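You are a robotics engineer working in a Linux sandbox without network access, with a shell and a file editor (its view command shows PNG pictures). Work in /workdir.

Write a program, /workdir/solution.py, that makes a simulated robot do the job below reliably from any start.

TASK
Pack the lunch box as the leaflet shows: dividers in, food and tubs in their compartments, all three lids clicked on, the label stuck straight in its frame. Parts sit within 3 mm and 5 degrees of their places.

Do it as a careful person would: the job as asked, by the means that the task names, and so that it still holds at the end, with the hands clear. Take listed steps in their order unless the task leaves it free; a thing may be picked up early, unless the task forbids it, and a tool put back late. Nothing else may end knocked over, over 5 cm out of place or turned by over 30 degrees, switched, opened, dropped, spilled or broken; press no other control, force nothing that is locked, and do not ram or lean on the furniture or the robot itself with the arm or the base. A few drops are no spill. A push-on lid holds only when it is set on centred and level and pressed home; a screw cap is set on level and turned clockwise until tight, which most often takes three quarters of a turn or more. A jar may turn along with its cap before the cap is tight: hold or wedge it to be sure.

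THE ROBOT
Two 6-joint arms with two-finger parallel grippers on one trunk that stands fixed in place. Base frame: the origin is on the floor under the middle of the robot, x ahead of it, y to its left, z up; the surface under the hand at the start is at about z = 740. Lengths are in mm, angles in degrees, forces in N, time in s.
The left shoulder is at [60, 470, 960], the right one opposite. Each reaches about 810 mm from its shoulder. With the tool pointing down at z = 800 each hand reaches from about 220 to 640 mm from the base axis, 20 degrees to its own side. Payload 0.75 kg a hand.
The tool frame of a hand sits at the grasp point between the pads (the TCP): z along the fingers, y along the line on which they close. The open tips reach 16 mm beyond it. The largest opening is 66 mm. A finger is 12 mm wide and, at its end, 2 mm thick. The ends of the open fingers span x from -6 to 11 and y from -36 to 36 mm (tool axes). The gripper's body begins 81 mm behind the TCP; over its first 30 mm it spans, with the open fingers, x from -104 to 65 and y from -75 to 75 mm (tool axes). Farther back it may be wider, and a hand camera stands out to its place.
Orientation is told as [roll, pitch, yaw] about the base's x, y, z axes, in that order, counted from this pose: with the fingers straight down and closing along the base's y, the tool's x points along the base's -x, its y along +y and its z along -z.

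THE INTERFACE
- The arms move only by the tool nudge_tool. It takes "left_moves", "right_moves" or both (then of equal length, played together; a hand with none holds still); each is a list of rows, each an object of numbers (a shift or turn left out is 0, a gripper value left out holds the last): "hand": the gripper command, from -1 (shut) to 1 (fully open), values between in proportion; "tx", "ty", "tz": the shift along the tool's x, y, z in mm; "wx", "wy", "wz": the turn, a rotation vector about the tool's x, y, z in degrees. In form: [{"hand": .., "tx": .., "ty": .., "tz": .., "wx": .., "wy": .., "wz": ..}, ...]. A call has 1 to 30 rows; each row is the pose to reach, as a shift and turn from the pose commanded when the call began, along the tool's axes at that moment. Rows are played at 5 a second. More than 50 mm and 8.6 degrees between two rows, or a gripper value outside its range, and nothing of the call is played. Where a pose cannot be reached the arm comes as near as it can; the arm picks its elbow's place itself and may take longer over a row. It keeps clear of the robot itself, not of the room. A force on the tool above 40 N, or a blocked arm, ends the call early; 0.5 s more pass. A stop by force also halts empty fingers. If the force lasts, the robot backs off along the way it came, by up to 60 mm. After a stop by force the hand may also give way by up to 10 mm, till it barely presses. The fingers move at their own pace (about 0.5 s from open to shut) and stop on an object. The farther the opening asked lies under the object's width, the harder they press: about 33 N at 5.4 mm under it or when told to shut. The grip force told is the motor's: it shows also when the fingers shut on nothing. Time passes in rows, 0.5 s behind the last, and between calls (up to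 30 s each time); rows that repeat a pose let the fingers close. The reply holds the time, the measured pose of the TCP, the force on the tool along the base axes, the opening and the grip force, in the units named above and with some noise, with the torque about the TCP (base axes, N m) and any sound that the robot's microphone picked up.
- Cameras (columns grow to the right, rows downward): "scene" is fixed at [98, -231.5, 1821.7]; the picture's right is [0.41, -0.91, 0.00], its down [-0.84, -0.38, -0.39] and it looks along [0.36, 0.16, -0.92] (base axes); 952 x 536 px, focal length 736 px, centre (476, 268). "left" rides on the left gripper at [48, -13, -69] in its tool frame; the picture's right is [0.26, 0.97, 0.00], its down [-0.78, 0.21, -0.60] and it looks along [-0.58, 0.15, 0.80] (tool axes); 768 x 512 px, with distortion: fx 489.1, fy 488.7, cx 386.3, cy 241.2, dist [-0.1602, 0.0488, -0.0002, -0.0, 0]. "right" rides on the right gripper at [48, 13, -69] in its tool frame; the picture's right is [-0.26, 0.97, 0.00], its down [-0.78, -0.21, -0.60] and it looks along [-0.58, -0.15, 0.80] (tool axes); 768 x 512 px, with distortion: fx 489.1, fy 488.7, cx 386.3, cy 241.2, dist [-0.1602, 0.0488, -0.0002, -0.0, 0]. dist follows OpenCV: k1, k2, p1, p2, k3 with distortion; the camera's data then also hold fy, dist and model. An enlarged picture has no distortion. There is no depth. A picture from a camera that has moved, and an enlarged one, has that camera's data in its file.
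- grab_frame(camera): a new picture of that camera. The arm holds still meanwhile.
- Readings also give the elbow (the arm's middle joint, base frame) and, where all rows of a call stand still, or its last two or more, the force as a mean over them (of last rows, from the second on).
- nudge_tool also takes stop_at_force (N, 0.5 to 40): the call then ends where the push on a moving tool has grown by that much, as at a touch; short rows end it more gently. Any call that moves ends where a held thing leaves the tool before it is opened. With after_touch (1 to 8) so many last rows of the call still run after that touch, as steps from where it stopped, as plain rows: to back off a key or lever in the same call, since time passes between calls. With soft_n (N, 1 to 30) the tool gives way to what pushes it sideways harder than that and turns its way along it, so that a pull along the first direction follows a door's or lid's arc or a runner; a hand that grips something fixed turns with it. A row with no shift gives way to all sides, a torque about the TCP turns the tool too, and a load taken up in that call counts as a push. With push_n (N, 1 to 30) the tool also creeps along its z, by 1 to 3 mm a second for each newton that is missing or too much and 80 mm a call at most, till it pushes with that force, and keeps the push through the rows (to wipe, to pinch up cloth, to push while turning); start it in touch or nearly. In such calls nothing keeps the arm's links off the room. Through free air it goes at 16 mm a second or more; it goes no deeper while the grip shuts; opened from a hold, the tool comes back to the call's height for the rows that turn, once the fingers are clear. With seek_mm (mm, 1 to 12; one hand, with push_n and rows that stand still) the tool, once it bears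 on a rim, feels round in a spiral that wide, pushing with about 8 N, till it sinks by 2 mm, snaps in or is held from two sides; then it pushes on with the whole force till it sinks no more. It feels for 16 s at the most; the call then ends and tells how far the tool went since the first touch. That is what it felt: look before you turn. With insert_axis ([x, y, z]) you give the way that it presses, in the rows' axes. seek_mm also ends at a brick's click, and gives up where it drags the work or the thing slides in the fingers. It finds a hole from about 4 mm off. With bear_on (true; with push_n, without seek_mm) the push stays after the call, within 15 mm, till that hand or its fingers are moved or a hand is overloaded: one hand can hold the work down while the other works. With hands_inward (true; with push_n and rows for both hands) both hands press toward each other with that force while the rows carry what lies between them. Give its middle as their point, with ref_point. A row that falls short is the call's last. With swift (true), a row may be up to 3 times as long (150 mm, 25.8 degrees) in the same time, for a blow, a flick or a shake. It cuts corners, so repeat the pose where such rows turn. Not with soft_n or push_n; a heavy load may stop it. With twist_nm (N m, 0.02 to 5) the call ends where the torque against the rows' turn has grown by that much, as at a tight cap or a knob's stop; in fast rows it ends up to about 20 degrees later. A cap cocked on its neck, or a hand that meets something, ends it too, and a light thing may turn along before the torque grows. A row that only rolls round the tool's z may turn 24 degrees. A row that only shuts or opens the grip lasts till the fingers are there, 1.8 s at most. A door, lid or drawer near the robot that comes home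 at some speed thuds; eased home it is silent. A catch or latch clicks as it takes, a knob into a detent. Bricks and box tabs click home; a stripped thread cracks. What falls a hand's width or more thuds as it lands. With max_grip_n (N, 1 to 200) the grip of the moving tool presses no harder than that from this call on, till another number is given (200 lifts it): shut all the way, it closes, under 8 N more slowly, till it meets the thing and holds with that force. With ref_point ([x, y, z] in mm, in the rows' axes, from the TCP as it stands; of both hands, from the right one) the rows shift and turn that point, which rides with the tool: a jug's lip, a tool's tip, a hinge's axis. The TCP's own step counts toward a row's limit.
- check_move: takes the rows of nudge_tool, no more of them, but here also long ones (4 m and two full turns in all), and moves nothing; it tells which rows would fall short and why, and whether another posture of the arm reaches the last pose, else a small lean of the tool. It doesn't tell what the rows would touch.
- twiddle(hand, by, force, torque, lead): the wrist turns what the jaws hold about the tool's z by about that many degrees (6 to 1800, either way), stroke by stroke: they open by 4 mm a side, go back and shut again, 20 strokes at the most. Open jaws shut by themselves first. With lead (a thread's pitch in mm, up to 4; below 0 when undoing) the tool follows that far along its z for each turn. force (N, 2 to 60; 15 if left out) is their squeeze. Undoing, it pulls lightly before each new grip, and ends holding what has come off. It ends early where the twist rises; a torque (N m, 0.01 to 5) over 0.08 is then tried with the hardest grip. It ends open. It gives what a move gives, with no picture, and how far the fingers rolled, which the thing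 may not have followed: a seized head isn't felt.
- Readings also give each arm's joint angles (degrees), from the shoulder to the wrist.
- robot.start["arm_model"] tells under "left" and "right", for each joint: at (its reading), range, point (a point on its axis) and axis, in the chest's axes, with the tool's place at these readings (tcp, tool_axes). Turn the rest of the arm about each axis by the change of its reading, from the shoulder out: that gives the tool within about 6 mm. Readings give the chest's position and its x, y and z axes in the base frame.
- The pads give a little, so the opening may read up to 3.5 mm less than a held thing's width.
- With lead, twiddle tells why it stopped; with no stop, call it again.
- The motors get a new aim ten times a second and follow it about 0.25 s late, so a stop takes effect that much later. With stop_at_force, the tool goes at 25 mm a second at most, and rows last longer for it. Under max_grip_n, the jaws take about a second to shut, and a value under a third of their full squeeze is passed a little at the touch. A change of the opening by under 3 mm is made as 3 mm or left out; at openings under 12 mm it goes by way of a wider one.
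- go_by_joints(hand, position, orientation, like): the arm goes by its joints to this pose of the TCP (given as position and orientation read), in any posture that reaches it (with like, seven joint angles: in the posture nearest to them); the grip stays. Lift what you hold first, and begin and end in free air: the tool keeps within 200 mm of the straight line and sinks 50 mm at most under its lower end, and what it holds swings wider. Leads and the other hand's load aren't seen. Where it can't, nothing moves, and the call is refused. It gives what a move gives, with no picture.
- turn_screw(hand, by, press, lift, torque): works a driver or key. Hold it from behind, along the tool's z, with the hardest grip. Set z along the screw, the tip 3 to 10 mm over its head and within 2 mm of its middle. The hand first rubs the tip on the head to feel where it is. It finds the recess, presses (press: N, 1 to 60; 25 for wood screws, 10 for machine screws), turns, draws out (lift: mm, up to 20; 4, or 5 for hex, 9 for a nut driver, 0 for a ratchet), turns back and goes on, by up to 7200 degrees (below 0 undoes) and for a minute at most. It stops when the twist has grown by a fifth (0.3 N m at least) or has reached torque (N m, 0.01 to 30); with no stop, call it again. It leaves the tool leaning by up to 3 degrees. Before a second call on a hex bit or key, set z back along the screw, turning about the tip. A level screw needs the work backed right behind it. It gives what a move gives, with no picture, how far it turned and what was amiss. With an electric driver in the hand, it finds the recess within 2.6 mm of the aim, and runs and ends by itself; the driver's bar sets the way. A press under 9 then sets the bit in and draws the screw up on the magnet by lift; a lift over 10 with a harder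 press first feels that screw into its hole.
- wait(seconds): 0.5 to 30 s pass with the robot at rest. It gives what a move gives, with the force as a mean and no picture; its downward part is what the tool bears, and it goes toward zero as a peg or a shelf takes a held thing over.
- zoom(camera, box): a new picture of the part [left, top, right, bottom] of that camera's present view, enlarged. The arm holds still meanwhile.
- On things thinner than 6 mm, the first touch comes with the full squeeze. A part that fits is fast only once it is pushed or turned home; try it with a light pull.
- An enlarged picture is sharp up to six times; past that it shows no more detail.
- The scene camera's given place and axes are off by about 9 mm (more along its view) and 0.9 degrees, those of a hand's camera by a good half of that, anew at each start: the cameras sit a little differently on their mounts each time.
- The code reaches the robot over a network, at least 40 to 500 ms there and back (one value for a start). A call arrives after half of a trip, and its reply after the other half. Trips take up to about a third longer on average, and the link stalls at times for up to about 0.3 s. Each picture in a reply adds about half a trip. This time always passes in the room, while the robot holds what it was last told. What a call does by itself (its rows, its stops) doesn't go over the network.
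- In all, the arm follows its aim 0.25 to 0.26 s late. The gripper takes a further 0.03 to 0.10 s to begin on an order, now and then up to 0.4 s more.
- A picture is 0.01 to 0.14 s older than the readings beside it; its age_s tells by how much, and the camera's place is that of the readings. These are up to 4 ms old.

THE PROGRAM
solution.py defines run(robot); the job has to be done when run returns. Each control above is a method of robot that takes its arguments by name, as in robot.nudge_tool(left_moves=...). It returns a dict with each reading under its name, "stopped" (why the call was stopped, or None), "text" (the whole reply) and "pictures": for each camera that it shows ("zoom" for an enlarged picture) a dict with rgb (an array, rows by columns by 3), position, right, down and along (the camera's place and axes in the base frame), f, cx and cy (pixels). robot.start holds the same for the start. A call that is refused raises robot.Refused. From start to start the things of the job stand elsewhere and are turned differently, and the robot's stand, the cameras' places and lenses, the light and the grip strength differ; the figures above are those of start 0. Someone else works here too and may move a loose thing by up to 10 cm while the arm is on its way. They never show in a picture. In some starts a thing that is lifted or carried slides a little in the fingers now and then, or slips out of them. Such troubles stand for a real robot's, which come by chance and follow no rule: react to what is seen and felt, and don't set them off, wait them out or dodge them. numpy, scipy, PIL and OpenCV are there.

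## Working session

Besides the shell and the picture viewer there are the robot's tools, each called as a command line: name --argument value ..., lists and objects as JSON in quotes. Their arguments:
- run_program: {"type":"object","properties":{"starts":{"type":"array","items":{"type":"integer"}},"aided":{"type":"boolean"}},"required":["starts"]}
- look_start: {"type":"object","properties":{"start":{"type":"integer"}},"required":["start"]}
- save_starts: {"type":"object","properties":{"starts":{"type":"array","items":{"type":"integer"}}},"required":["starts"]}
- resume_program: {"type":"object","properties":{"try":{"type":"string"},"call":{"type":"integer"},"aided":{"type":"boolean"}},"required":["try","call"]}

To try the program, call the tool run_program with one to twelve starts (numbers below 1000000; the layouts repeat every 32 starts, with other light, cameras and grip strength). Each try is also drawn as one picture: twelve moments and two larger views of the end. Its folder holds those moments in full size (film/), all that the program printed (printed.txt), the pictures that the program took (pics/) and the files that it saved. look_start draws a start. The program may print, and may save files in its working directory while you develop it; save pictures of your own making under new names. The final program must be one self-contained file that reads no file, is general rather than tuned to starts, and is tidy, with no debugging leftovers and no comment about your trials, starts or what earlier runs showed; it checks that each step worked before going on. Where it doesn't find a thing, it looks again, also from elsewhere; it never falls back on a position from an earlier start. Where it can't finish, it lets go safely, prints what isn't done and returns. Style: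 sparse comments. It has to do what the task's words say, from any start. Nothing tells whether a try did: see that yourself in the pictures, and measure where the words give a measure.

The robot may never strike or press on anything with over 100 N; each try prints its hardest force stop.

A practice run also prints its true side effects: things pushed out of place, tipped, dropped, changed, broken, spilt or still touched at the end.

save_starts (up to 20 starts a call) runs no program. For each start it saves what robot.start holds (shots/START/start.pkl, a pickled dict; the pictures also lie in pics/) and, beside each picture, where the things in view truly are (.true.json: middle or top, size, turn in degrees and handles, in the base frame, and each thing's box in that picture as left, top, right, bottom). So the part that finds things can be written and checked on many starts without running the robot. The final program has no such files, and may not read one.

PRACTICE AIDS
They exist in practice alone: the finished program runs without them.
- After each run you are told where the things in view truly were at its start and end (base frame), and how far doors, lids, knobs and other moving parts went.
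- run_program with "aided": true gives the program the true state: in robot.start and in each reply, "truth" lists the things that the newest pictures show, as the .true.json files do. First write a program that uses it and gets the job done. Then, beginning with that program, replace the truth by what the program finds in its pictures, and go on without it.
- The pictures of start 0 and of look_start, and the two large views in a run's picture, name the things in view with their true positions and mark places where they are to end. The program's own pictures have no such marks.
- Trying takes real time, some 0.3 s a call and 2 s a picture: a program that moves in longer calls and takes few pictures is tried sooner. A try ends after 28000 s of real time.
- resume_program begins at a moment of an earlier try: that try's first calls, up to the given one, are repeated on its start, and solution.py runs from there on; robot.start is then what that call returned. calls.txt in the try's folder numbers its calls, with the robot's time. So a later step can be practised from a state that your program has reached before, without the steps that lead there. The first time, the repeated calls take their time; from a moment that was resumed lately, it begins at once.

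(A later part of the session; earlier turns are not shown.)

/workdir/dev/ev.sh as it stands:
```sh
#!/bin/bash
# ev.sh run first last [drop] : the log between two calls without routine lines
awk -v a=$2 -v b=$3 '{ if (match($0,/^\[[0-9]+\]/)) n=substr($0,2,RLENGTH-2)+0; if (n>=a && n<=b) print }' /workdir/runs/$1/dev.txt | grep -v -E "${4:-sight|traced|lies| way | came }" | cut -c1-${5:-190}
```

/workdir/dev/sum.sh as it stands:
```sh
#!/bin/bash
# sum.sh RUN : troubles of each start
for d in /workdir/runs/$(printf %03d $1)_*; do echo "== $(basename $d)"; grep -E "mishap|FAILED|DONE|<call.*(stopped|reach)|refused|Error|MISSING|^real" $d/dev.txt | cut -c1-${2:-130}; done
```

run_program --starts '[0,13,21,4,18,10,22,24,25,27,30,11]' --aided true

```text
start 0: the program ran to its end; ended at 1747 s after 898 calls; force stops 0; side effects: none; picture: runs/051_start0/film.png
truly, at the start (base frame, mm): cream lunch box middle [429.0, -148.0, 765.0], turned -93.0 degrees; long divider middle [673.0, -144.0, 766.0], turned -76.0 degrees; short divider middle [605.0, -161.0, 766.0], turned -76.0 degrees; short divider middle [639.0, -153.0, 766.0], turned -76.0 degrees; small croquette middle [427.0, 293.0, 759.0], turned -94.0 degrees; glazed rib middle [419.0, 194.0, 758.0], turned -94.0 degrees; rice roll slice middle [412.0, 99.0, 755.0], turned -94.0 degrees; rice roll slice middle [336.0, 105.0, 755.0], turned -94.0 degrees; chicken bite middle [350.0, 304.0, 758.0], turned -94.0 degrees; chicken bite middle [345.0, 237.0, 758.0], turned -94.0 degrees; chicken bite middle [339.0, 170.0, 758.0], turned -94.0 degrees; radish tub middle [718.0, 197.0, 755.0], turned 111.0 degrees; sauce tub middle [574.0, 187.0, 755.0], turned 140.0 degrees; lunch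 box label middle [577.0, -442.0, 815.0], turned -83.0 degrees; round tub lid middle [609.0, 66.0, 745.0], turned 114.0 degrees; round tub lid middle [578.0, 283.0, 745.0], turned -166.0 degrees
truly, at the end (base frame, mm): cream lunch box middle [416.0, -155.0, 765.0], turned -95.0 degrees; long divider middle [416.0, -155.0, 764.0], turned -95.0 degrees; short divider middle [413.0, -195.0, 764.0], turned -5.0 degrees; short divider middle [420.0, -115.0, 764.0], turned -5.0 degrees; small croquette middle [465.0, -78.0, 759.0], turned -94.0 degrees; glazed rib middle [459.0, -158.0, 758.0], turned -94.0 degrees; rice roll slice middle [399.0, -72.0, 755.0], turned -126.0 degrees; rice roll slice middle [360.0, -70.0, 755.0], turned -122.0 degrees; chicken bite middle [472.0, -220.0, 758.0], turned -174.0 degrees; chicken bite middle [434.0, -237.0, 758.0], turned -160.0 degrees; chicken bite middle [470.0, -259.0, 758.0], turned -127.0 degrees; radish tub middle [374.0, -152.0, 759.0], turned -10.0 degrees; sauce tub middle [366.0, -232.0, 759.0], turned 121.0 degrees; lunch box label middle [416.0, -155.0, 793.0], turned -94.0 degrees; round tub lid middle [374.0, -152.0, 773.0], turned 78.0 degrees; round tub lid middle [366.0, -232.0, 773.0], turned 129.0 degrees

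start 13: the program ran to its end; ended at 2290 s after 1257 calls; force stops 5, the hardest at 46 N; side effects: none; picture: runs/051_start13/film.png
truly, at the start (base frame, mm): cream lunch box middle [301.0, -120.0, 765.0], turned -101.0 degrees; long divider middle [571.0, -221.0, 766.0], turned -101.0 degrees; short divider middle [502.0, -207.0, 766.0], turned -101.0 degrees; short divider middle [536.0, -214.0, 766.0], turned -101.0 degrees; small croquette middle [306.0, 319.0, 759.0], turned -83.0 degrees; glazed rib middle [318.0, 220.0, 758.0], turned -83.0 degrees; rice roll slice middle [329.0, 126.0, 755.0], turned -83.0 degrees; rice roll slice middle [254.0, 117.0, 755.0], turned -83.0 degrees; chicken bite middle [228.0, 314.0, 758.0], turned -83.0 degrees; chicken bite middle [236.0, 248.0, 758.0], turned -83.0 degrees; chicken bite middle [244.0, 181.0, 758.0], turned -83.0 degrees; radish tub middle [540.0, 58.0, 755.0], turned -78.0 degrees; sauce tub middle [656.0, 165.0, 755.0], turned 135.0 degrees; lunch box label middle [529.0, -416.0, 815.0], turned -112.0 degrees; round tub lid middle [443.0, 373.0, 745.0], turned 81.0 degrees; round tub lid middle [494.0, 222.0, 745.0], turned -2.0 degrees
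truly, at the end (base frame, mm): cream lunch box middle [286.0, -123.0, 765.0], turned -102.0 degrees; long divider middle [286.0, -123.0, 764.0], turned -102.0 degrees; short divider middle [277.0, -162.0, 764.0], turned 168.0 degrees; short divider middle [294.0, -83.0, 764.0], turned -12.0 degrees; small croquette middle [346.0, -52.0, 759.0], turned -100.0 degrees; glazed rib middle [329.0, -130.0, 758.0], turned -101.0 degrees; rice roll slice middle [280.0, -40.0, 755.0], turned -92.0 degrees; rice roll slice middle [242.0, -32.0, 755.0], turned -129.0 degrees; chicken bite middle [328.0, -233.0, 758.0], turned -47.0 degrees; chicken bite middle [295.0, -207.0, 758.0], turned -121.0 degrees; chicken bite middle [334.0, -196.0, 755.0], turned -62.0 degrees; radish tub middle [246.0, -114.0, 759.0], turned 5.0 degrees; sauce tub middle [229.0, -192.0, 759.0], turned -132.0 degrees; lunch box label middle [529.0, -416.0, 815.0], turned -112.0 degrees; round tub lid middle [229.0, -192.0, 773.0], turned 155.0 degrees; round tub lid middle [246.0, -114.0, 773.0], turned -43.0 degrees

start 21: the program ran to its end; ended at 1288 s after 794 calls; force stops 0; side effects: none; picture: runs/051_start21/film.png
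truly, at the start (base frame, mm): cream lunch box middle [371.0, -240.0, 765.0], turned -174.0 degrees; long divider middle [615.0, -265.0, 766.0], turned -91.0 degrees; short divider middle [545.0, -264.0, 766.0], turned -91.0 degrees; short divider middle [580.0, -265.0, 766.0], turned -91.0 degrees; small croquette middle [340.0, 223.0, 759.0], turned -87.0 degrees; glazed rib middle [346.0, 124.0, 758.0], turned -87.0 degrees; rice roll slice middle [351.0, 28.0, 755.0], turned -87.0 degrees; rice roll slice middle [276.0, 24.0, 755.0], turned -87.0 degrees; chicken bite middle [262.0, 223.0, 758.0], turned -87.0 degrees; chicken bite middle [266.0, 156.0, 758.0], turned -87.0 degrees; chicken bite middle [270.0, 89.0, 758.0], turned -87.0 degrees; radish tub middle [468.0, -76.0, 755.0], turned 165.0 degrees; sauce tub middle [525.0, 219.0, 755.0], turned -106.0 degrees; lunch box label middle [578.0, -523.0, 815.0], turned -122.0 degrees; round tub lid middle [595.0, -12.0, 745.0], turned -165.0 degrees; round tub lid middle [605.0, 97.0, 745.0], turned -150.0 degrees
truly, at the end (base frame, mm): cream lunch box middle [367.0, -240.0, 765.0], turned -176.0 degrees; long divider middle [367.0, -240.0, 764.0], turned 4.0 degrees; short divider middle [407.0, -237.0, 764.0], turned -86.0 degrees; short divider middle [327.0, -243.0, 764.0], turned -86.0 degrees; small croquette middle [286.0, -202.0, 759.0], turned 3.0 degrees; glazed rib middle [364.0, -197.0, 758.0], turned 5.0 degrees; rice roll slice middle [290.0, -268.0, 755.0], turned -113.0 degrees; rice roll slice middle [292.0, -308.0, 755.0], turned -113.0 degrees; chicken bite middle [446.0, -208.0, 758.0], turned -50.0 degrees; chicken bite middle [462.0, -170.0, 758.0], turned -98.0 degrees; chicken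 bite middle [424.0, -174.0, 758.0], turned -110.0 degrees; radish tub middle [371.0, -280.0, 759.0], turned 154.0 degrees; sauce tub middle [451.0, -278.0, 759.0], turned -161.0 degrees; lunch box label middle [367.0, -241.0, 793.0], turned 4.0 degrees; round tub lid middle [371.0, -280.0, 773.0], turned -177.0 degrees; round tub lid middle [451.0, -278.0, 773.0], turned 163.0 degrees

start 4: the program ran to its end; ended at 1506 s after 866 calls; force stops 0; side effects: none; picture: runs/051_start4/film.png
truly, at the start (base frame, mm): cream lunch box middle [316.0, -143.0, 765.0], turned -82.0 degrees; long divider middle [538.0, -154.0, 766.0], turned -100.0 degrees; short divider middle [470.0, -141.0, 766.0], turned -100.0 degrees; short divider middle [504.0, -147.0, 766.0], turned -100.0 degrees; small croquette middle [317.0, 264.0, 759.0], turned -92.0 degrees; glazed rib middle [315.0, 164.0, 758.0], turned -92.0 degrees; rice roll slice middle [311.0, 69.0, 755.0], turned -92.0 degrees; rice roll slice middle [235.0, 71.0, 755.0], turned -92.0 degrees; chicken bite middle [240.0, 271.0, 758.0], turned -92.0 degrees; chicken bite middle [238.0, 204.0, 758.0], turned -92.0 degrees; chicken bite middle [236.0, 137.0, 758.0], turned -92.0 degrees; radish tub middle [460.0, 238.0, 755.0], turned -2.0 degrees; sauce tub middle [415.0, 39.0, 755.0], turned -176.0 degrees; lunch box label middle [455.0, -418.0, 815.0], turned -97.0 degrees; round tub lid middle [500.0, 58.0, 745.0], turned -180.0 degrees; round tub lid middle [572.0, 284.0, 745.0], turned 103.0 degrees
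truly, at the end (base frame, mm): cream lunch box middle [321.0, -137.0, 765.0], turned -81.0 degrees; long divider middle [321.0, -137.0, 764.0], turned -81.0 degrees; short divider middle [315.0, -97.0, 764.0], turned -171.0 degrees; short divider middle [327.0, -177.0, 764.0], turned -171.0 degrees; small croquette middle [351.0, -51.0, 759.0], turned -80.0 degrees; glazed rib middle [364.0, -132.0, 758.0], turned -81.0 degrees; rice roll slice middle [285.0, -63.0, 755.0], turned -91.0 degrees; rice roll slice middle [247.0, -67.0, 755.0], turned -94.0 degrees; chicken bite middle [397.0, -227.0, 758.0], turned -146.0 degrees; chicken bite middle [357.0, -213.0, 758.0], turned -159.0 degrees; chicken bite middle [391.0, -189.0, 758.0], turned -173.0 degrees; radish tub middle [279.0, -143.0, 759.0], turned -25.0 degrees; sauce tub middle [290.0, -223.0, 759.0], turned -108.0 degrees; lunch box label middle [322.0, -137.0, 793.0], turned -82.0 degrees; round tub lid middle [279.0, -143.0, 773.0], turned 144.0 degrees; round tub lid middle [290.0, -223.0, 773.0], turned 62.0 degrees

start 18: the program ran to its end; ended at 1415 s after 801 calls; force stops 0; side effects: none; picture: runs/051_start18/film.png
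truly, at the start (base frame, mm): cream lunch box middle [456.0, -185.0, 765.0], turned -89.0 degrees; long divider middle [674.0, -223.0, 766.0], turned -94.0 degrees; short divider middle [604.0, -218.0, 766.0], turned -94.0 degrees; short divider middle [639.0, -221.0, 766.0], turned -94.0 degrees; small croquette middle [403.0, 230.0, 759.0], turned -91.0 degrees; glazed rib middle [403.0, 130.0, 758.0], turned -91.0 degrees; rice roll slice middle [401.0, 35.0, 755.0], turned -91.0 degrees; rice roll slice middle [325.0, 36.0, 755.0], turned -91.0 degrees; chicken bite middle [326.0, 235.0, 758.0], turned -91.0 degrees; chicken bite middle [325.0, 168.0, 758.0], turned -91.0 degrees; chicken bite middle [324.0, 101.0, 758.0], turned -91.0 degrees; radish tub middle [523.0, -4.0, 755.0], turned 65.0 degrees; sauce tub middle [581.0, 90.0, 755.0], turned 64.0 degrees; lunch box label middle [601.0, -449.0, 815.0], turned -91.0 degrees; round tub lid middle [631.0, -43.0, 745.0], turned -2.0 degrees; round tub lid middle [647.0, 285.0, 745.0], turned -33.0 degrees
truly, at the end (base frame, mm): cream lunch box middle [450.0, -188.0, 765.0], turned -90.0 degrees; long divider middle [450.0, -188.0, 764.0], turned -90.0 degrees; short divider middle [450.0, -229.0, 764.0], turned -1.0 degrees; short divider middle [450.0, -148.0, 764.0], turned 180.0 degrees; small croquette middle [494.0, -109.0, 759.0], turned -90.0 degrees; glazed rib middle [492.0, -189.0, 758.0], turned -90.0 degrees; rice roll slice middle [427.0, -108.0, 755.0], turned -122.0 degrees; rice roll slice middle [387.0, -108.0, 755.0], turned -100.0 degrees; chicken bite middle [509.0, -249.0, 758.0], turned 179.0 degrees; chicken bite middle [473.0, -268.0, 758.0], turned -138.0 degrees; chicken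 bite middle [509.0, -289.0, 758.0], turned -121.0 degrees; radish tub middle [406.0, -188.0, 759.0], turned 66.0 degrees; sauce tub middle [405.0, -267.0, 759.0], turned 4.0 degrees; lunch box label middle [450.0, -188.0, 793.0], turned -90.0 degrees; round tub lid middle [406.0, -188.0, 773.0], turned 43.0 degrees; round tub lid middle [405.0, -267.0, 773.0], turned -80.0 degrees

start 10: the program ran to its end; ended at 1337 s after 706 calls; force stops 0; side effects: none; picture: runs/051_start10/film.png
truly, at the start (base frame, mm): cream lunch box middle [297.0, -54.0, 765.0], turned -83.0 degrees; long divider middle [521.0, -130.0, 766.0], turned -97.0 degrees; short divider middle [452.0, -121.0, 766.0], turned -97.0 degrees; short divider middle [487.0, -125.0, 766.0], turned -97.0 degrees; small croquette middle [313.0, 365.0, 759.0], turned -88.0 degrees; glazed rib middle [316.0, 265.0, 758.0], turned -88.0 degrees; rice roll slice middle [318.0, 170.0, 755.0], turned -88.0 degrees; rice roll slice middle [242.0, 168.0, 755.0], turned -88.0 degrees; chicken bite middle [235.0, 368.0, 758.0], turned -88.0 degrees; chicken bite middle [237.0, 301.0, 758.0], turned -88.0 degrees; chicken bite middle [238.0, 234.0, 758.0], turned -88.0 degrees; radish tub middle [427.0, 193.0, 755.0], turned 32.0 degrees; sauce tub middle [471.0, 50.0, 755.0], turned 55.0 degrees; lunch box label middle [473.0, -381.0, 815.0], turned -68.0 degrees; round tub lid middle [558.0, 363.0, 745.0], turned 56.0 degrees; round tub lid middle [612.0, 258.0, 745.0], turned 60.0 degrees
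truly, at the end (base frame, mm): cream lunch box middle [290.0, -58.0, 765.0], turned -83.0 degrees; long divider middle [291.0, -58.0, 764.0], turned -83.0 degrees; short divider middle [286.0, -17.0, 764.0], turned -173.0 degrees; short divider middle [295.0, -98.0, 764.0], turned -173.0 degrees; small croquette middle [325.0, 27.0, 759.0], turned -83.0 degrees; glazed rib middle [333.0, -52.0, 758.0], turned -83.0 degrees; rice roll slice middle [258.0, 19.0, 755.0], turned -97.0 degrees; rice roll slice middle [219.0, 14.0, 755.0], turned -111.0 degrees; chicken bite middle [359.0, -112.0, 758.0], turned -141.0 degrees; chicken bite middle [326.0, -134.0, 758.0], turned -72.0 degrees; chicken bite middle [363.0, -149.0, 758.0], turned -51.0 degrees; radish tub middle [248.0, -62.0, 759.0], turned 12.0 degrees; sauce tub middle [256.0, -142.0, 759.0], turned 31.0 degrees; lunch box label middle [290.0, -58.0, 793.0], turned -84.0 degrees; round tub lid middle [256.0, -142.0, 773.0], turned -15.0 degrees; round tub lid middle [248.0, -62.0, 773.0], turned 5.0 degrees

start 22: the program ran to its end; ended at 1500 s after 863 calls; force stops 1, the hardest at 41 N; side effects: none; picture: runs/051_start22/film.png
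truly, at the start (base frame, mm): cream lunch box middle [383.0, -81.0, 765.0], turned -92.0 degrees; long divider middle [582.0, -108.0, 766.0], turned -95.0 degrees; short divider middle [513.0, -102.0, 766.0], turned -95.0 degrees; short divider middle [548.0, -105.0, 766.0], turned -95.0 degrees; small croquette middle [358.0, 306.0, 759.0], turned -89.0 degrees; glazed rib middle [360.0, 206.0, 758.0], turned -89.0 degrees; rice roll slice middle [362.0, 111.0, 755.0], turned -89.0 degrees; rice roll slice middle [286.0, 109.0, 755.0], turned -89.0 degrees; chicken bite middle [280.0, 308.0, 758.0], turned -89.0 degrees; chicken bite middle [282.0, 242.0, 758.0], turned -89.0 degrees; chicken bite middle [283.0, 175.0, 758.0], turned -89.0 degrees; radish tub middle [564.0, 52.0, 755.0], turned -92.0 degrees; sauce tub middle [548.0, 356.0, 755.0], turned -15.0 degrees; lunch box label middle [546.0, -396.0, 815.0], turned -77.0 degrees; round tub lid middle [505.0, 171.0, 745.0], turned 72.0 degrees; round tub lid middle [666.0, 270.0, 745.0], turned -7.0 degrees
truly, at the end (base frame, mm): cream lunch box middle [375.0, -76.0, 765.0], turned -92.0 degrees; long divider middle [375.0, -76.0, 764.0], turned -92.0 degrees; short divider middle [373.0, -117.0, 764.0], turned 178.0 degrees; short divider middle [377.0, -36.0, 764.0], turned 178.0 degrees; small croquette middle [421.0, 1.0, 759.0], turned -93.0 degrees; glazed rib middle [418.0, -78.0, 758.0], turned -92.0 degrees; rice roll slice middle [355.0, 6.0, 755.0], turned -92.0 degrees; rice roll slice middle [315.0, 6.0, 755.0], turned -86.0 degrees; chicken bite middle [434.0, -139.0, 758.0], turned 151.0 degrees; chicken bite middle [433.0, -178.0, 758.0], turned -16.0 degrees; chicken bite middle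 [396.0, -156.0, 758.0], turned -121.0 degrees; radish tub middle [332.0, -74.0, 759.0], turned -142.0 degrees; sauce tub middle [329.0, -153.0, 759.0], turned -107.0 degrees; lunch box label middle [374.0, -77.0, 793.0], turned -92.0 degrees; round tub lid middle [332.0, -74.0, 773.0], turned 35.0 degrees; round tub lid middle [329.0, -153.0, 773.0], turned -101.0 degrees

start 24: the program ran to its end; ended at 1407 s after 756 calls; force stops 0; side effects: none; picture: runs/051_start24/film.png
truly, at the start (base frame, mm): cream lunch box middle [364.0, -117.0, 765.0], turned -90.0 degrees; long divider middle [592.0, -184.0, 766.0], turned -101.0 degrees; short divider middle [523.0, -171.0, 766.0], turned -101.0 degrees; short divider middle [557.0, -177.0, 766.0], turned -101.0 degrees; small croquette middle [353.0, 308.0, 759.0], turned -84.0 degrees; glazed rib middle [364.0, 209.0, 758.0], turned -84.0 degrees; rice roll slice middle [375.0, 114.0, 755.0], turned -84.0 degrees; rice roll slice middle [299.0, 106.0, 755.0], turned -84.0 degrees; chicken bite middle [275.0, 304.0, 758.0], turned -84.0 degrees; chicken bite middle [283.0, 237.0, 758.0], turned -84.0 degrees; chicken bite middle [290.0, 171.0, 758.0], turned -84.0 degrees; radish tub middle [479.0, 132.0, 755.0], turned 10.0 degrees; sauce tub middle [500.0, 217.0, 755.0], turned 21.0 degrees; lunch box label middle [547.0, -416.0, 815.0], turned -118.0 degrees; round tub lid middle [515.0, -19.0, 745.0], turned 0.0 degrees; round tub lid middle [568.0, 92.0, 745.0], turned -139.0 degrees
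truly, at the end (base frame, mm): cream lunch box middle [357.0, -112.0, 765.0], turned -90.0 degrees; long divider middle [357.0, -112.0, 764.0], turned -90.0 degrees; short divider middle [357.0, -152.0, 764.0], turned 180.0 degrees; short divider middle [357.0, -71.0, 764.0], turned 180.0 degrees; small croquette middle [401.0, -33.0, 759.0], turned -90.0 degrees; glazed rib middle [400.0, -112.0, 758.0], turned -90.0 degrees; rice roll slice middle [334.0, -32.0, 755.0], turned -100.0 degrees; rice roll slice middle [293.0, -31.0, 755.0], turned -84.0 degrees; chicken bite middle [418.0, -174.0, 758.0], turned 160.0 degrees; chicken bite middle [381.0, -192.0, 758.0], turned -114.0 degrees; chicken bite middle [418.0, -212.0, 758.0], turned 52.0 degrees; radish tub middle [313.0, -111.0, 759.0], turned -50.0 degrees; sauce tub middle [314.0, -190.0, 759.0], turned -55.0 degrees; lunch box label middle [357.0, -112.0, 793.0], turned -90.0 degrees; round tub lid middle [313.0, -111.0, 773.0], turned 15.0 degrees; round tub lid middle [314.0, -190.0, 773.0], turned -124.0 degrees

start 25: the program ran to its end; ended at 1793 s after 918 calls; force stops 0; side effects: none; picture: runs/051_start25/film.png
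truly, at the start (base frame, mm): cream lunch box middle [363.0, -167.0, 765.0], turned -86.0 degrees; long divider middle [605.0, -147.0, 766.0], turned -90.0 degrees; short divider middle [535.0, -147.0, 766.0], turned -90.0 degrees; short divider middle [570.0, -147.0, 766.0], turned -90.0 degrees; small croquette middle [344.0, 322.0, 759.0], turned -86.0 degrees; glazed rib middle [351.0, 223.0, 758.0], turned -86.0 degrees; rice roll slice middle [357.0, 128.0, 755.0], turned -86.0 degrees; rice roll slice middle [281.0, 123.0, 755.0], turned -86.0 degrees; chicken bite middle [266.0, 322.0, 758.0], turned -86.0 degrees; chicken bite middle [270.0, 255.0, 758.0], turned -86.0 degrees; chicken bite middle [275.0, 188.0, 758.0], turned -86.0 degrees; radish tub middle [512.0, 168.0, 755.0], turned 120.0 degrees; sauce tub middle [526.0, 297.0, 755.0], turned -53.0 degrees; lunch box label middle [493.0, -463.0, 815.0], turned -56.0 degrees; round tub lid middle [527.0, 24.0, 745.0], turned -175.0 degrees; round tub lid middle [655.0, 223.0, 745.0], turned 94.0 degrees
truly, at the end (base frame, mm): cream lunch box middle [364.0, -160.0, 765.0], turned -84.0 degrees; long divider middle [365.0, -160.0, 764.0], turned -84.0 degrees; short divider middle [368.0, -200.0, 764.0], turned -174.0 degrees; short divider middle [360.0, -120.0, 764.0], turned 6.0 degrees; small croquette middle [398.0, -76.0, 759.0], turned -84.0 degrees; glazed rib middle [407.0, -157.0, 758.0], turned -84.0 degrees; rice roll slice middle [333.0, -83.0, 755.0], turned -111.0 degrees; rice roll slice middle [294.0, -88.0, 755.0], turned -94.0 degrees; chicken bite middle [431.0, -214.0, 758.0], turned -155.0 degrees; chicken bite middle [397.0, -238.0, 758.0], turned -126.0 degrees; chicken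 bite middle [434.0, -253.0, 758.0], turned -125.0 degrees; radish tub middle [322.0, -164.0, 759.0], turned 67.0 degrees; sauce tub middle [328.0, -244.0, 759.0], turned -123.0 degrees; lunch box label middle [364.0, -159.0, 793.0], turned -84.0 degrees; round tub lid middle [322.0, -164.0, 773.0], turned 155.0 degrees; round tub lid middle [328.0, -244.0, 773.0], turned 24.0 degrees

start 27: the program ran to its end; ended at 1349 s after 825 calls; force stops 0; side effects: none; picture: runs/051_start27/film.png
truly, at the start (base frame, mm): cream lunch box middle [380.0, -212.0, 765.0], turned -90.0 degrees; long divider middle [600.0, -242.0, 766.0], turned -69.0 degrees; short divider middle [535.0, -267.0, 766.0], turned -69.0 degrees; short divider middle [567.0, -254.0, 766.0], turned -69.0 degrees; small croquette middle [342.0, 218.0, 759.0], turned -88.0 degrees; glazed rib middle [347.0, 118.0, 758.0], turned -88.0 degrees; rice roll slice middle [351.0, 23.0, 755.0], turned -88.0 degrees; rice roll slice middle [275.0, 19.0, 755.0], turned -88.0 degrees; chicken bite middle [264.0, 219.0, 758.0], turned -88.0 degrees; chicken bite middle [267.0, 152.0, 758.0], turned -88.0 degrees; chicken bite middle [270.0, 85.0, 758.0], turned -88.0 degrees; radish tub middle [586.0, 188.0, 755.0], turned 39.0 degrees; sauce tub middle [610.0, 95.0, 755.0], turned 122.0 degrees; lunch box label middle [551.0, -437.0, 815.0], turned -86.0 degrees; round tub lid middle [488.0, 121.0, 745.0], turned -100.0 degrees; round tub lid middle [532.0, -40.0, 745.0], turned -77.0 degrees
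truly, at the end (base frame, mm): cream lunch box middle [378.0, -217.0, 765.0], turned -88.0 degrees; long divider middle [378.0, -217.0, 764.0], turned -88.0 degrees; short divider middle [380.0, -258.0, 764.0], turned 2.0 degrees; short divider middle [377.0, -177.0, 764.0], turned 2.0 degrees; small croquette middle [418.0, -136.0, 759.0], turned -88.0 degrees; glazed rib middle [420.0, -215.0, 758.0], turned -90.0 degrees; rice roll slice middle [351.0, -137.0, 755.0], turned -98.0 degrees; rice roll slice middle [313.0, -139.0, 755.0], turned -97.0 degrees; chicken bite middle [442.0, -314.0, 758.0], turned -118.0 degrees; chicken bite middle [405.0, -296.0, 758.0], turned -102.0 degrees; chicken bite middle [441.0, -275.0, 758.0], turned -147.0 degrees; radish tub middle [336.0, -217.0, 759.0], turned -21.0 degrees; sauce tub middle [336.0, -297.0, 759.0], turned 34.0 degrees; lunch box label middle [380.0, -218.0, 793.0], turned -88.0 degrees; round tub lid middle [336.0, -297.0, 773.0], turned -144.0 degrees; round tub lid middle [336.0, -217.0, 773.0], turned -16.0 degrees

start 30: the program ran to its end; ended at 1370 s after 697 calls; force stops 0; side effects: none; picture: runs/051_start30/film.png
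truly, at the start (base frame, mm): cream lunch box middle [334.0, -187.0, 765.0], turned -81.0 degrees; long divider middle [594.0, -144.0, 766.0], turned -91.0 degrees; short divider middle [524.0, -143.0, 766.0], turned -91.0 degrees; short divider middle [559.0, -143.0, 766.0], turned -91.0 degrees; small croquette middle [327.0, 267.0, 759.0], turned -89.0 degrees; glazed rib middle [328.0, 167.0, 758.0], turned -89.0 degrees; rice roll slice middle [329.0, 72.0, 755.0], turned -89.0 degrees; rice roll slice middle [253.0, 71.0, 755.0], turned -89.0 degrees; chicken bite middle [249.0, 271.0, 758.0], turned -89.0 degrees; chicken bite middle [250.0, 204.0, 758.0], turned -89.0 degrees; chicken bite middle [251.0, 137.0, 758.0], turned -89.0 degrees; radish tub middle [447.0, 41.0, 755.0], turned 89.0 degrees; sauce tub middle [425.0, 175.0, 755.0], turned 168.0 degrees; lunch box label middle [503.0, -381.0, 815.0], turned -85.0 degrees; round tub lid middle [605.0, 157.0, 745.0], turned 7.0 degrees; round tub lid middle [527.0, 1.0, 745.0], turned -105.0 degrees
truly, at the end (base frame, mm): cream lunch box middle [335.0, -181.0, 765.0], turned -79.0 degrees; long divider middle [335.0, -180.0, 764.0], turned -79.0 degrees; short divider middle [342.0, -220.0, 764.0], turned -169.0 degrees; short divider middle [327.0, -140.0, 764.0], turned 11.0 degrees; small croquette middle [361.0, -95.0, 759.0], turned -79.0 degrees; glazed rib middle [377.0, -171.0, 758.0], turned -79.0 degrees; rice roll slice middle [296.0, -106.0, 755.0], turned -124.0 degrees; rice roll slice middle [257.0, -114.0, 755.0], turned -89.0 degrees; chicken bite middle [375.0, -254.0, 758.0], turned 169.0 degrees; chicken bite middle [413.0, -266.0, 758.0], turned -125.0 degrees; chicken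 bite middle [406.0, -228.0, 758.0], turned -169.0 degrees; radish tub middle [293.0, -189.0, 759.0], turned 56.0 degrees; sauce tub middle [308.0, -268.0, 759.0], turned 164.0 degrees; lunch box label middle [335.0, -181.0, 793.0], turned -79.0 degrees; round tub lid middle [293.0, -189.0, 773.0], turned -58.0 degrees; round tub lid middle [308.0, -268.0, 773.0], turned -153.0 degrees

start 11: the program ran to its end; ended at 1373 s after 691 calls; force stops 0; side effects: none; picture: runs/051_start11/film.png
truly, at the start (base frame, mm): cream lunch box middle [419.0, -227.0, 765.0], turned 104.0 degrees; long divider middle [663.0, -173.0, 766.0], turned -86.0 degrees; short divider middle [594.0, -179.0, 766.0], turned -86.0 degrees; short divider middle [628.0, -176.0, 766.0], turned -86.0 degrees; small croquette middle [399.0, 226.0, 759.0], turned -89.0 degrees; glazed rib middle [401.0, 126.0, 758.0], turned -89.0 degrees; rice roll slice middle [402.0, 31.0, 755.0], turned -89.0 degrees; rice roll slice middle [326.0, 30.0, 755.0], turned -89.0 degrees; chicken bite middle [322.0, 229.0, 758.0], turned -89.0 degrees; chicken bite middle [322.0, 162.0, 758.0], turned -89.0 degrees; chicken bite middle [323.0, 95.0, 758.0], turned -89.0 degrees; radish tub middle [560.0, 102.0, 755.0], turned -74.0 degrees; sauce tub middle [526.0, -31.0, 755.0], turned 1.0 degrees; lunch box label middle [609.0, -417.0, 815.0], turned -89.0 degrees; round tub lid middle [654.0, 102.0, 745.0], turned -85.0 degrees; round tub lid middle [608.0, 235.0, 745.0], turned -36.0 degrees
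truly, at the end (base frame, mm): cream lunch box middle [412.0, -224.0, 765.0], turned 104.0 degrees; long divider middle [412.0, -224.0, 764.0], turned -76.0 degrees; short divider middle [422.0, -263.0, 764.0], turned 14.0 degrees; short divider middle [402.0, -185.0, 764.0], turned 14.0 degrees; small croquette middle [435.0, -136.0, 759.0], turned -76.0 degrees; glazed rib middle [454.0, -214.0, 758.0], turned -76.0 degrees; rice roll slice middle [331.0, -161.0, 755.0], turned -106.0 degrees; rice roll slice middle [369.0, -152.0, 755.0], turned -105.0 degrees; chicken bite middle [495.0, -306.0, 758.0], turned -140.0 degrees; chicken bite middle [455.0, -296.0, 758.0], turned -135.0 degrees; chicken bite middle [485.0, -268.0, 758.0], turned -120.0 degrees; radish tub middle [370.0, -234.0, 759.0], turned -135.0 degrees; sauce tub middle [390.0, -312.0, 759.0], turned -15.0 degrees; lunch box label middle [412.0, -225.0, 793.0], turned -76.0 degrees; round tub lid middle [370.0, -234.0, 773.0], turned -147.0 degrees; round tub lid middle [390.0, -312.0, 773.0], turned -114.0 degrees
```

```bash
cd /workdir && dev/sum.sh 51; python3 dev/score.py 51
```

```text
== 051_start0
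[230]    mishap the rib isn't where it was
   <call 243 t=508.0> stopped in row 6 (left hand): the held thing left the tool; the commanded pose is now the measured one []
[243]    mishap the left hand was stopped on its way
[243]    mishap the left hand was stopped on its way
[580]    mishap the radish tub isn't where it was
DONE
real 2148 s, cpu 144 s, sim 1746.8
== 051_start10
   <call 255 t=512.9> stopped in row 8 (right hand): the held thing left the tool; the commanded pose is now the measured one []
[255]    mishap the right hand was stopped on its way
[255]    mishap the right hand was stopped on its way
   <call 355 t=758.0> stopped in row 7 (right hand): the held thing left the tool; the commanded pose is now the measured one []
[355]    mishap the right hand was stopped on its way
[355]    mishap the right hand was stopped on its way
[434]    mishap the radish tub isn't where it was
DONE
real 1800 s, cpu 193 s, sim 1337.0
== 051_start11
DONE
real 1715 s, cpu 105 s, sim 1372.8
== 051_start13
   <call 348 t=632.2> stopped in row 6 (right hand): the held thing left the tool; the commanded pose is now the measured one []
[348]    mishap the right hand was stopped on its way
[348]    mishap the right hand was stopped on its way
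[401]    mishap the chicken bite slipped out
[401]    mishap the chicken bite slipped out
[417]    mishap the chicken bite slipped out
[417]    mishap the chicken bite slipped out
[437]    mishap the chicken bite slipped out
[437]    mishap the chicken bite slipped out
   <call 1083 t=2021.6> stopped in row 3 (right hand): the force on the tool passed its limit at 46 N (the readings are from after
   <call 1125 t=2085.7> stopped in row 3 (right hand): the force on the tool passed its limit at 44 N (the readings are from after
   <call 1169 t=2152.4> stopped in row 3 (right hand): the force on the tool passed its limit at 42 N (the readings are from after
   <call 1212 t=2217.7> stopped in row 3 (right hand): the force on the tool passed its limit at 43 N (the readings are from after
   <call 1254 t=2282.4> stopped in row 3 (right hand): the force on the tool passed its limit at 43 N (the readings are from after
FAILED the big lid doesn't click on
real 3275 s, cpu 639 s, sim 2289.6
== 051_start18
DONE
real 1785 s, cpu 129 s, sim 1415.1
== 051_start21
   <call 554 t=933.1> None ["right hand out of reach, approached as far as the arm can: row 5 (row 5: the arm would meet the robot
DONE
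real 1663 s, cpu 122 s, sim 1288.2
== 051_start22
   <call 614 t=1083.7> stopped in row 3 (right hand): the force on the tool passed its limit at 41 N (the readings are from after 
DONE
real 2000 s, cpu 150 s, sim 1500.0
== 051_start24
DONE
real 1861 s, cpu 173 s, sim 1406.8
== 051_start25
   <call 199 t=432.8> stopped in row 8 (right hand): the held thing left the tool; the commanded pose is now the measured one []
[199]    mishap the right hand was stopped on its way
[199]    mishap the right hand was stopped on its way
DONE
real 2130 s, cpu 119 s, sim 1791.9
== 051_start27
DONE
real 1809 s, cpu 114 s, sim 1348.6
== 051_start30
[382]    mishap the rice roll isn't where it was
DONE
real 1728 s, cpu 105 s, sim 1369.3
== 051_start4
DONE
real 1932 s, cpu 174 s, sim 1505.5
051_start0 landings 1 15 ['label 0.0(0.0,0.0) a1 t0 z793']
051_start10 landings 1 15 ['croquette 2.1(-0.1,2.1) a0 t0 z759', 'label 0.0(0.0,0.0) a-1 t0 z793']
051_start11 landings 1 15 ['label 1.0(1.0,-0.2) a0 t0 z793']
051_start13 not done
051_start18 landings 1 15 ['bite 2.3(-0.2,-2.3) a0 t0 z758', 'bite 2.3(0.8,-2.1) a0 t0 z758', 'label 0.0(0.0,0.0) a0 t0 z793']
051_start21 landings 1 15 ['tub 3.1(1.2,2.8) a0 t0 z759', 'label 1.0(-0.1,-1.0) a0 t0 z793', 'lid 3.1(1.2,2.8) a0 t0 z773']
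051_start22 landings 2 15 ['label 1.4(1.0,-1.0) a0 t0 z793']
051_start24 landings 1 15 ['label 0.0(0.0,0.0) a0 t0 z793']
051_start25 landings 1 15 ['label 1.0(-1.0,0.1) a0 t0 z793']
051_start27 landings 2 15 ['tub 2.3(-1.5,-1.8) a0 t0 z759', 'label 2.2(1.1,2.0) a0 t0 z793', 'lid 2.3(-1.5,-1.8) a0 t0 z773']
051_start30 landings 1 15 ['bite 2.0(-1.7,-1.2) a0 t0 z758', 'label 0.0(0.0,0.0) a0 t0 z793']
051_start4 landings 1 15 ['label 1.0(0.2,1.0) a-1 t0 z793']
```

```bash
cd /workdir && dev/ev.sh 051_start13 335 470 "sight|traced|lies (long|short|small|croq|rib)| way | came |lower" 200 | head -90; echo ...; dev/ev.sh 051_start13 1030 1130 "sight|traced|lies| way | came " 200
```

```text
[335]    release [-0.75  0.79  0.18  0.16  0.03 -0.23] [ 2.  -4.4 -1.2]
== checkpoint 338 t 609.4
[339] chicken bite right boxed cost 11.0 lean 24 [ 343.84 -184.98  744.  ] [ 71.01  52.35  66.96 -28.25  52.5   -5.48] [ 54.93  26.21 120.32 -48.63  27.57  14.45]
[342]    spot [ 0.03 -0.44  0.  ]
[346]    grip [ 0.24 -0.33 -1.01 -0.67  0.23 -0.16] width 32.9 force 9.2
   <call 348 t=632.2> stopped in row 6 (right hand): the held thing left the tool; the commanded pose is now the measured one []
[348]    mishap the right hand was stopped on its way
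[348]    mishap the right hand was stopped on its way
== checkpoint 350 t 637.6
== checkpoint 352 t 637.6
[353] rib right relay cost 22.8 lean 6 [480. -70. 740.] [ 54.05  33.68  99.21  -9.77  46.3  158.18] [ 43.9   55.88  55.76  -3.76  64.2  104.12]
[356]    trim [ 0.18 -0.15 -0.31  0.    0.01 -0.03] 126 139
[366]    grip [-1.9  -0.57 -0.94 -0.44  0.57 -0.27] width 37.0 force 3.6
[382]    release [-0.28  0.69 -0.28  0.55  0.02  0.06] [-2.3 -2.6  0. ]
== checkpoint 385 t 750.6
[385] chicken bite right boxed cost 16.9 lean 21 [ 343.97 -185.25  744.  ] [ 40.15  44.8   80.81  12.    72.47 137.13] [ 53.37  26.07 119.35 -40.19  27.24   5.26]
[388]    trim [-0.47  1.01 -0.48  0.1   0.03 -0.06] 66 97
[399]    grip [ 0.38 -1.51 -1.81 -0.2   0.13 -0.02] width 34.0 force 4.5
[401]    mishap the chicken bite slipped out
[401]    mishap the chicken bite slipped out
== checkpoint 403 t 793.8
[404] chicken bite right boxed cost 52.6 lean 23 [ 341.3  -188.12  744.  ] [ 46.5   48.55  72.73  -1.61  83.55 148.71] [ 48.17  22.25 126.74 -35.12  11.59  12.86]
[407]    trim [ 0.2  -0.08 -0.3   0.03  0.01 -0.  ] 73 106
[415]    grip [ 0.08 -1.23 -0.94 -0.08 -0.06 -0.08] width 30.6 force 2.8
[417]    mishap the chicken bite slipped out
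[417]    mishap the chicken bite slipped out
== checkpoint 419 t 855.9
[420] chicken bite right boxed cost 50.1 lean 23 [ 334.65 -189.12  744.  ] [ 46.87  47.7   74.46  -1.46  82.68 149.01] [ 49.14  21.74 127.81 -39.68  11.64  18.99]
[423]    trim [ 0.15 -0.21 -0.41  0.02  0.04 -0.04] 67 101
[435]    grip [ 1.45 -3.21  0.27 -0.68  0.08  0.07] width 29.4 force 5.6
[437]    mishap the chicken bite slipped out
[437]    mishap the chicken bite slipped out
== checkpoint 439 t 920.6
[440] chicken bite right boxed cost 28.0 lean 25 [ 334.6  -189.67  744.  ] [  55.92   45.26   81.37  -19.79   74.51 -103.4 ] [  54.11   23.67  126.88  -61.27   20.73 -151.97]
[443]    trim [-0.17 -0.27 -0.86 -0.03  0.06 -0.02] 30 38
[450]    grip [-0.56 -0.49 -0.59 -0.44  0.29 -0.06] width 31.7 force 4.8
[453]    trim [ 0.65 -0.35  0.37 -0.08 -0.1   0.04] 75 79
[453]    in hand [-3.26  0.2   1.36 -0.    0.    0.  ] fit 0.54 vis 0.66 [ 332.31 -193.93  802.61] 93.3 0.2 [([332.0, -193.0, 819.0], -39.0, 120)]
[463]    release [-0.39  0.07  1.42  0.08  0.38  0.15] [-1.7 -1.9 -0.5]
[468]    lies chicken bite True [-4.43 -1.07] 15.0 ('true', array([-4.8, -1.6,  1.5]), 60, 126)
== checkpoint 468 t 977.7
[468] croquette right boxed cost 13.1 lean 0 [345.31 -49.   744.  ] [ 56.28  45.55  75.44  -2.13  60.63 -21.09] [ 56.03  45.84  74.86  -2.13  60.92 -22.73]
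...
[1031]       lower [ 1.53  1.28 -1.21  0.05 -0.41  0.23] [0.8 0.9 1.7]
[1032]       lower [ 0.36  0.68 -0.5   0.09 -0.41  0.25] [1.9 2.  1.6]
[1034]    grip [-0.81 -0.01 -0.9  -0.   -0.11  0.04] width 56.8 force 9.8
[1036]       lower [-1.61 -0.47  1.09  0.02  0.4   0.1 ] [-2.4 -3.9  1.2]
[1038]    release [-0.56 -0.15  1.3  -0.01  0.62 -0.32] [-2.2 -2.5  0.7]
== checkpoint 1043 t 1961.4
[1044] big lid right boxed cost 4.0 lean 0 [ 286.71 -117.87  781.5 ] [ -3.83  15.94 134.57  -2.01  31.27   1.45] [ 52.23  16.9  119.21  -2.09  45.51  63.28]
[1046]    spot [-0.37  0.68  0.  ]
[1048]       lower [ 1.58 -0.29  0.53  0.15  0.02 -0.43] [0.  0.9 1.8]
[1051]    grip [ 1.18 -0.48  0.42  0.12  0.1   0.57] width 13.1 force 32.8
[1055]    in hand [ 1.02 -0.04 -1.09  0.86  0.02 -0.46] fit 1.00 vis 0.46 [ 290.19 -122.25  826.6 ] -101.1 1.5 [([287.0, -120.0, 765.0], -103.0, 0)]
[1059]       hook [ 0.34  3.09  0.7   0.38 -0.2  -0.23] [2.1 0.6 1.2] [([287.0, -120.0, 765.0], -103.0, 0)]
[1060]       hook [ 5.79  6.18  2.8   1.27 -1.31 -0.04] [ 9.4  8.  -3.9] [([287.0, -120.0, 765.0], -103.0, 0)]
[1061]       hook [ 7.11  2.88  4.6   0.98 -1.05 -0.64] [ 8.2  5.1 -1.5] [([287.0, -120.0, 765.0], -103.0, 0)]
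[1062]       hook [ 7.39  4.98 10.97  1.18 -1.05 -0.79] [ 2.6 -3.2 24.6] [([287.0, -120.0, 765.0], -103.0, 0)]
[1079]       press 0 [ 1.46  0.85  9.48  0.28 -0.22 -0.1 ] [-2.9 -4.8 22.7]
[1080]       press 5 [ 1.57  0.84  9.49  0.36 -0.27 -0.11] [-3.7 -5.6 25.8]
[1081]       press 10 [ 1.78  0.94  9.5   0.45 -0.32 -0.11] [-1.5 -3.3 32.2]
[1082]       press 15 [ 1.89  1.03  9.51  0.53 -0.38 -0.11] [-1.  -1.  36.7]
   <call 1083 t=2021.6> stopped in row 3 (right hand): the force on the tool passed its limit at 46 N (the readings are from after the stop); the commanded pose is now the measured one []
[1083]       press 20 [ 2.26  2.21  9.38  1.05 -0.48 -0.33] [ 0.5  0.  19.4]
== checkpoint 1086 t 2028.5
[1086] big lid right boxed cost 3.1 lean 0 [ 286.67 -117.8   781.5 ] [ 52.24  16.06 118.98  -2.09  46.58  63.28] [ 52.24  16.91 119.2   -2.09  45.52  63.28]
[1089]    spot [ 8.03  6.92 -0.  ]
[1091]       lower [1.26 1.82 0.99 0.23 0.06 0.06] [0.8 1.2 2.5]
[1092]       lower [0.14 1.62 0.54 0.21 0.11 0.08] [1.3 0.1 3.2]
[1093]       lower [ 0.21 -0.19 -0.12  0.03 -0.13  0.3 ] [0.5 1.8 3. ]
[1095]    grip [-0.31 -0.8  -0.84 -0.17 -0.09  0.2 ] width 13.3 force 33.1
[1098]    in hand [ 2.45 -0.42 -3.66  1.15  1.26  0.38] fit 1.00 vis 0.46 [ 285.67 -117.05  831.33] -102.4 1.4 [([287.0, -119.0, 765.0], -103.0, 0)]
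[1104]       hook [ 1.9   1.55  0.64  0.1  -0.48  0.3 ] [1.2 0.  5.8] [([287.0, -119.0, 765.0], -103.0, 0)]
[1105]       hook [ 5.48  2.52 -0.09  0.57 -1.07 -0.38] [ 8.3  6.5 -2.7] [([287.0, -119.0, 765.0], -103.0, 0)]
[1106]       hook [ 7.19  1.22  0.86  0.14 -0.75 -0.56] [ 5.8  2.7 -0.5] [([287.0, -119.0, 765.0], -103.0, 0)]
[1107]       hook [ 7.78  0.54  7.42  0.47 -0.77 -0.51] [ 1.8 -1.6 19.9] [([287.0, -119.0, 765.0], -103.0, 0)]
[1119]       press 0 [-0.72  1.09  4.61 -0.42 -0.01  0.3 ] [-2.4 -1.8 14.3]
[1120]       press 5 [-0.69  0.97  4.64 -0.17 -0.17  0.19] [-2.2 -1.7 16.7]
[1121]       press 10 [-0.59  0.97  4.64 -0.17 -0.17  0.19] [-1.5 -1.8 19.6]
[1122]       press 15 [-0.59  0.97  4.74 -0.17 -0.17  0.19] [-0.6 -0.8 25.1]
[1123]       press 20 [-0.46  0.87  4.76 -0.04 -0.14  0.08] [ 0.8 -0.2 30.4]
[1124]       press 25 [-0.35  0.88  4.77  0.02 -0.06  0.08] [ 0.2 -0.4 34. ]
   <call 1125 t=2085.7> stopped in row 3 (right hand): the force on the tool passed its limit at 44 N (the readings are from after the stop); the commanded pose is now the measured one []
[1125]       press 30 [ 0.76  0.07  4.66 -0.01 -0.29  0.08] [1.2 1.  0.1]
== checkpoint 1128 t 2092.8
[1128] big lid right boxed cost 3.1 lean 0 [ 286.96 -116.94  781.5 ] [ 51.06  16.49 118.28  -2.09  46.87  62.51] [ 52.3   17.02 119.01  -2.09  45.59  63.38]
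```

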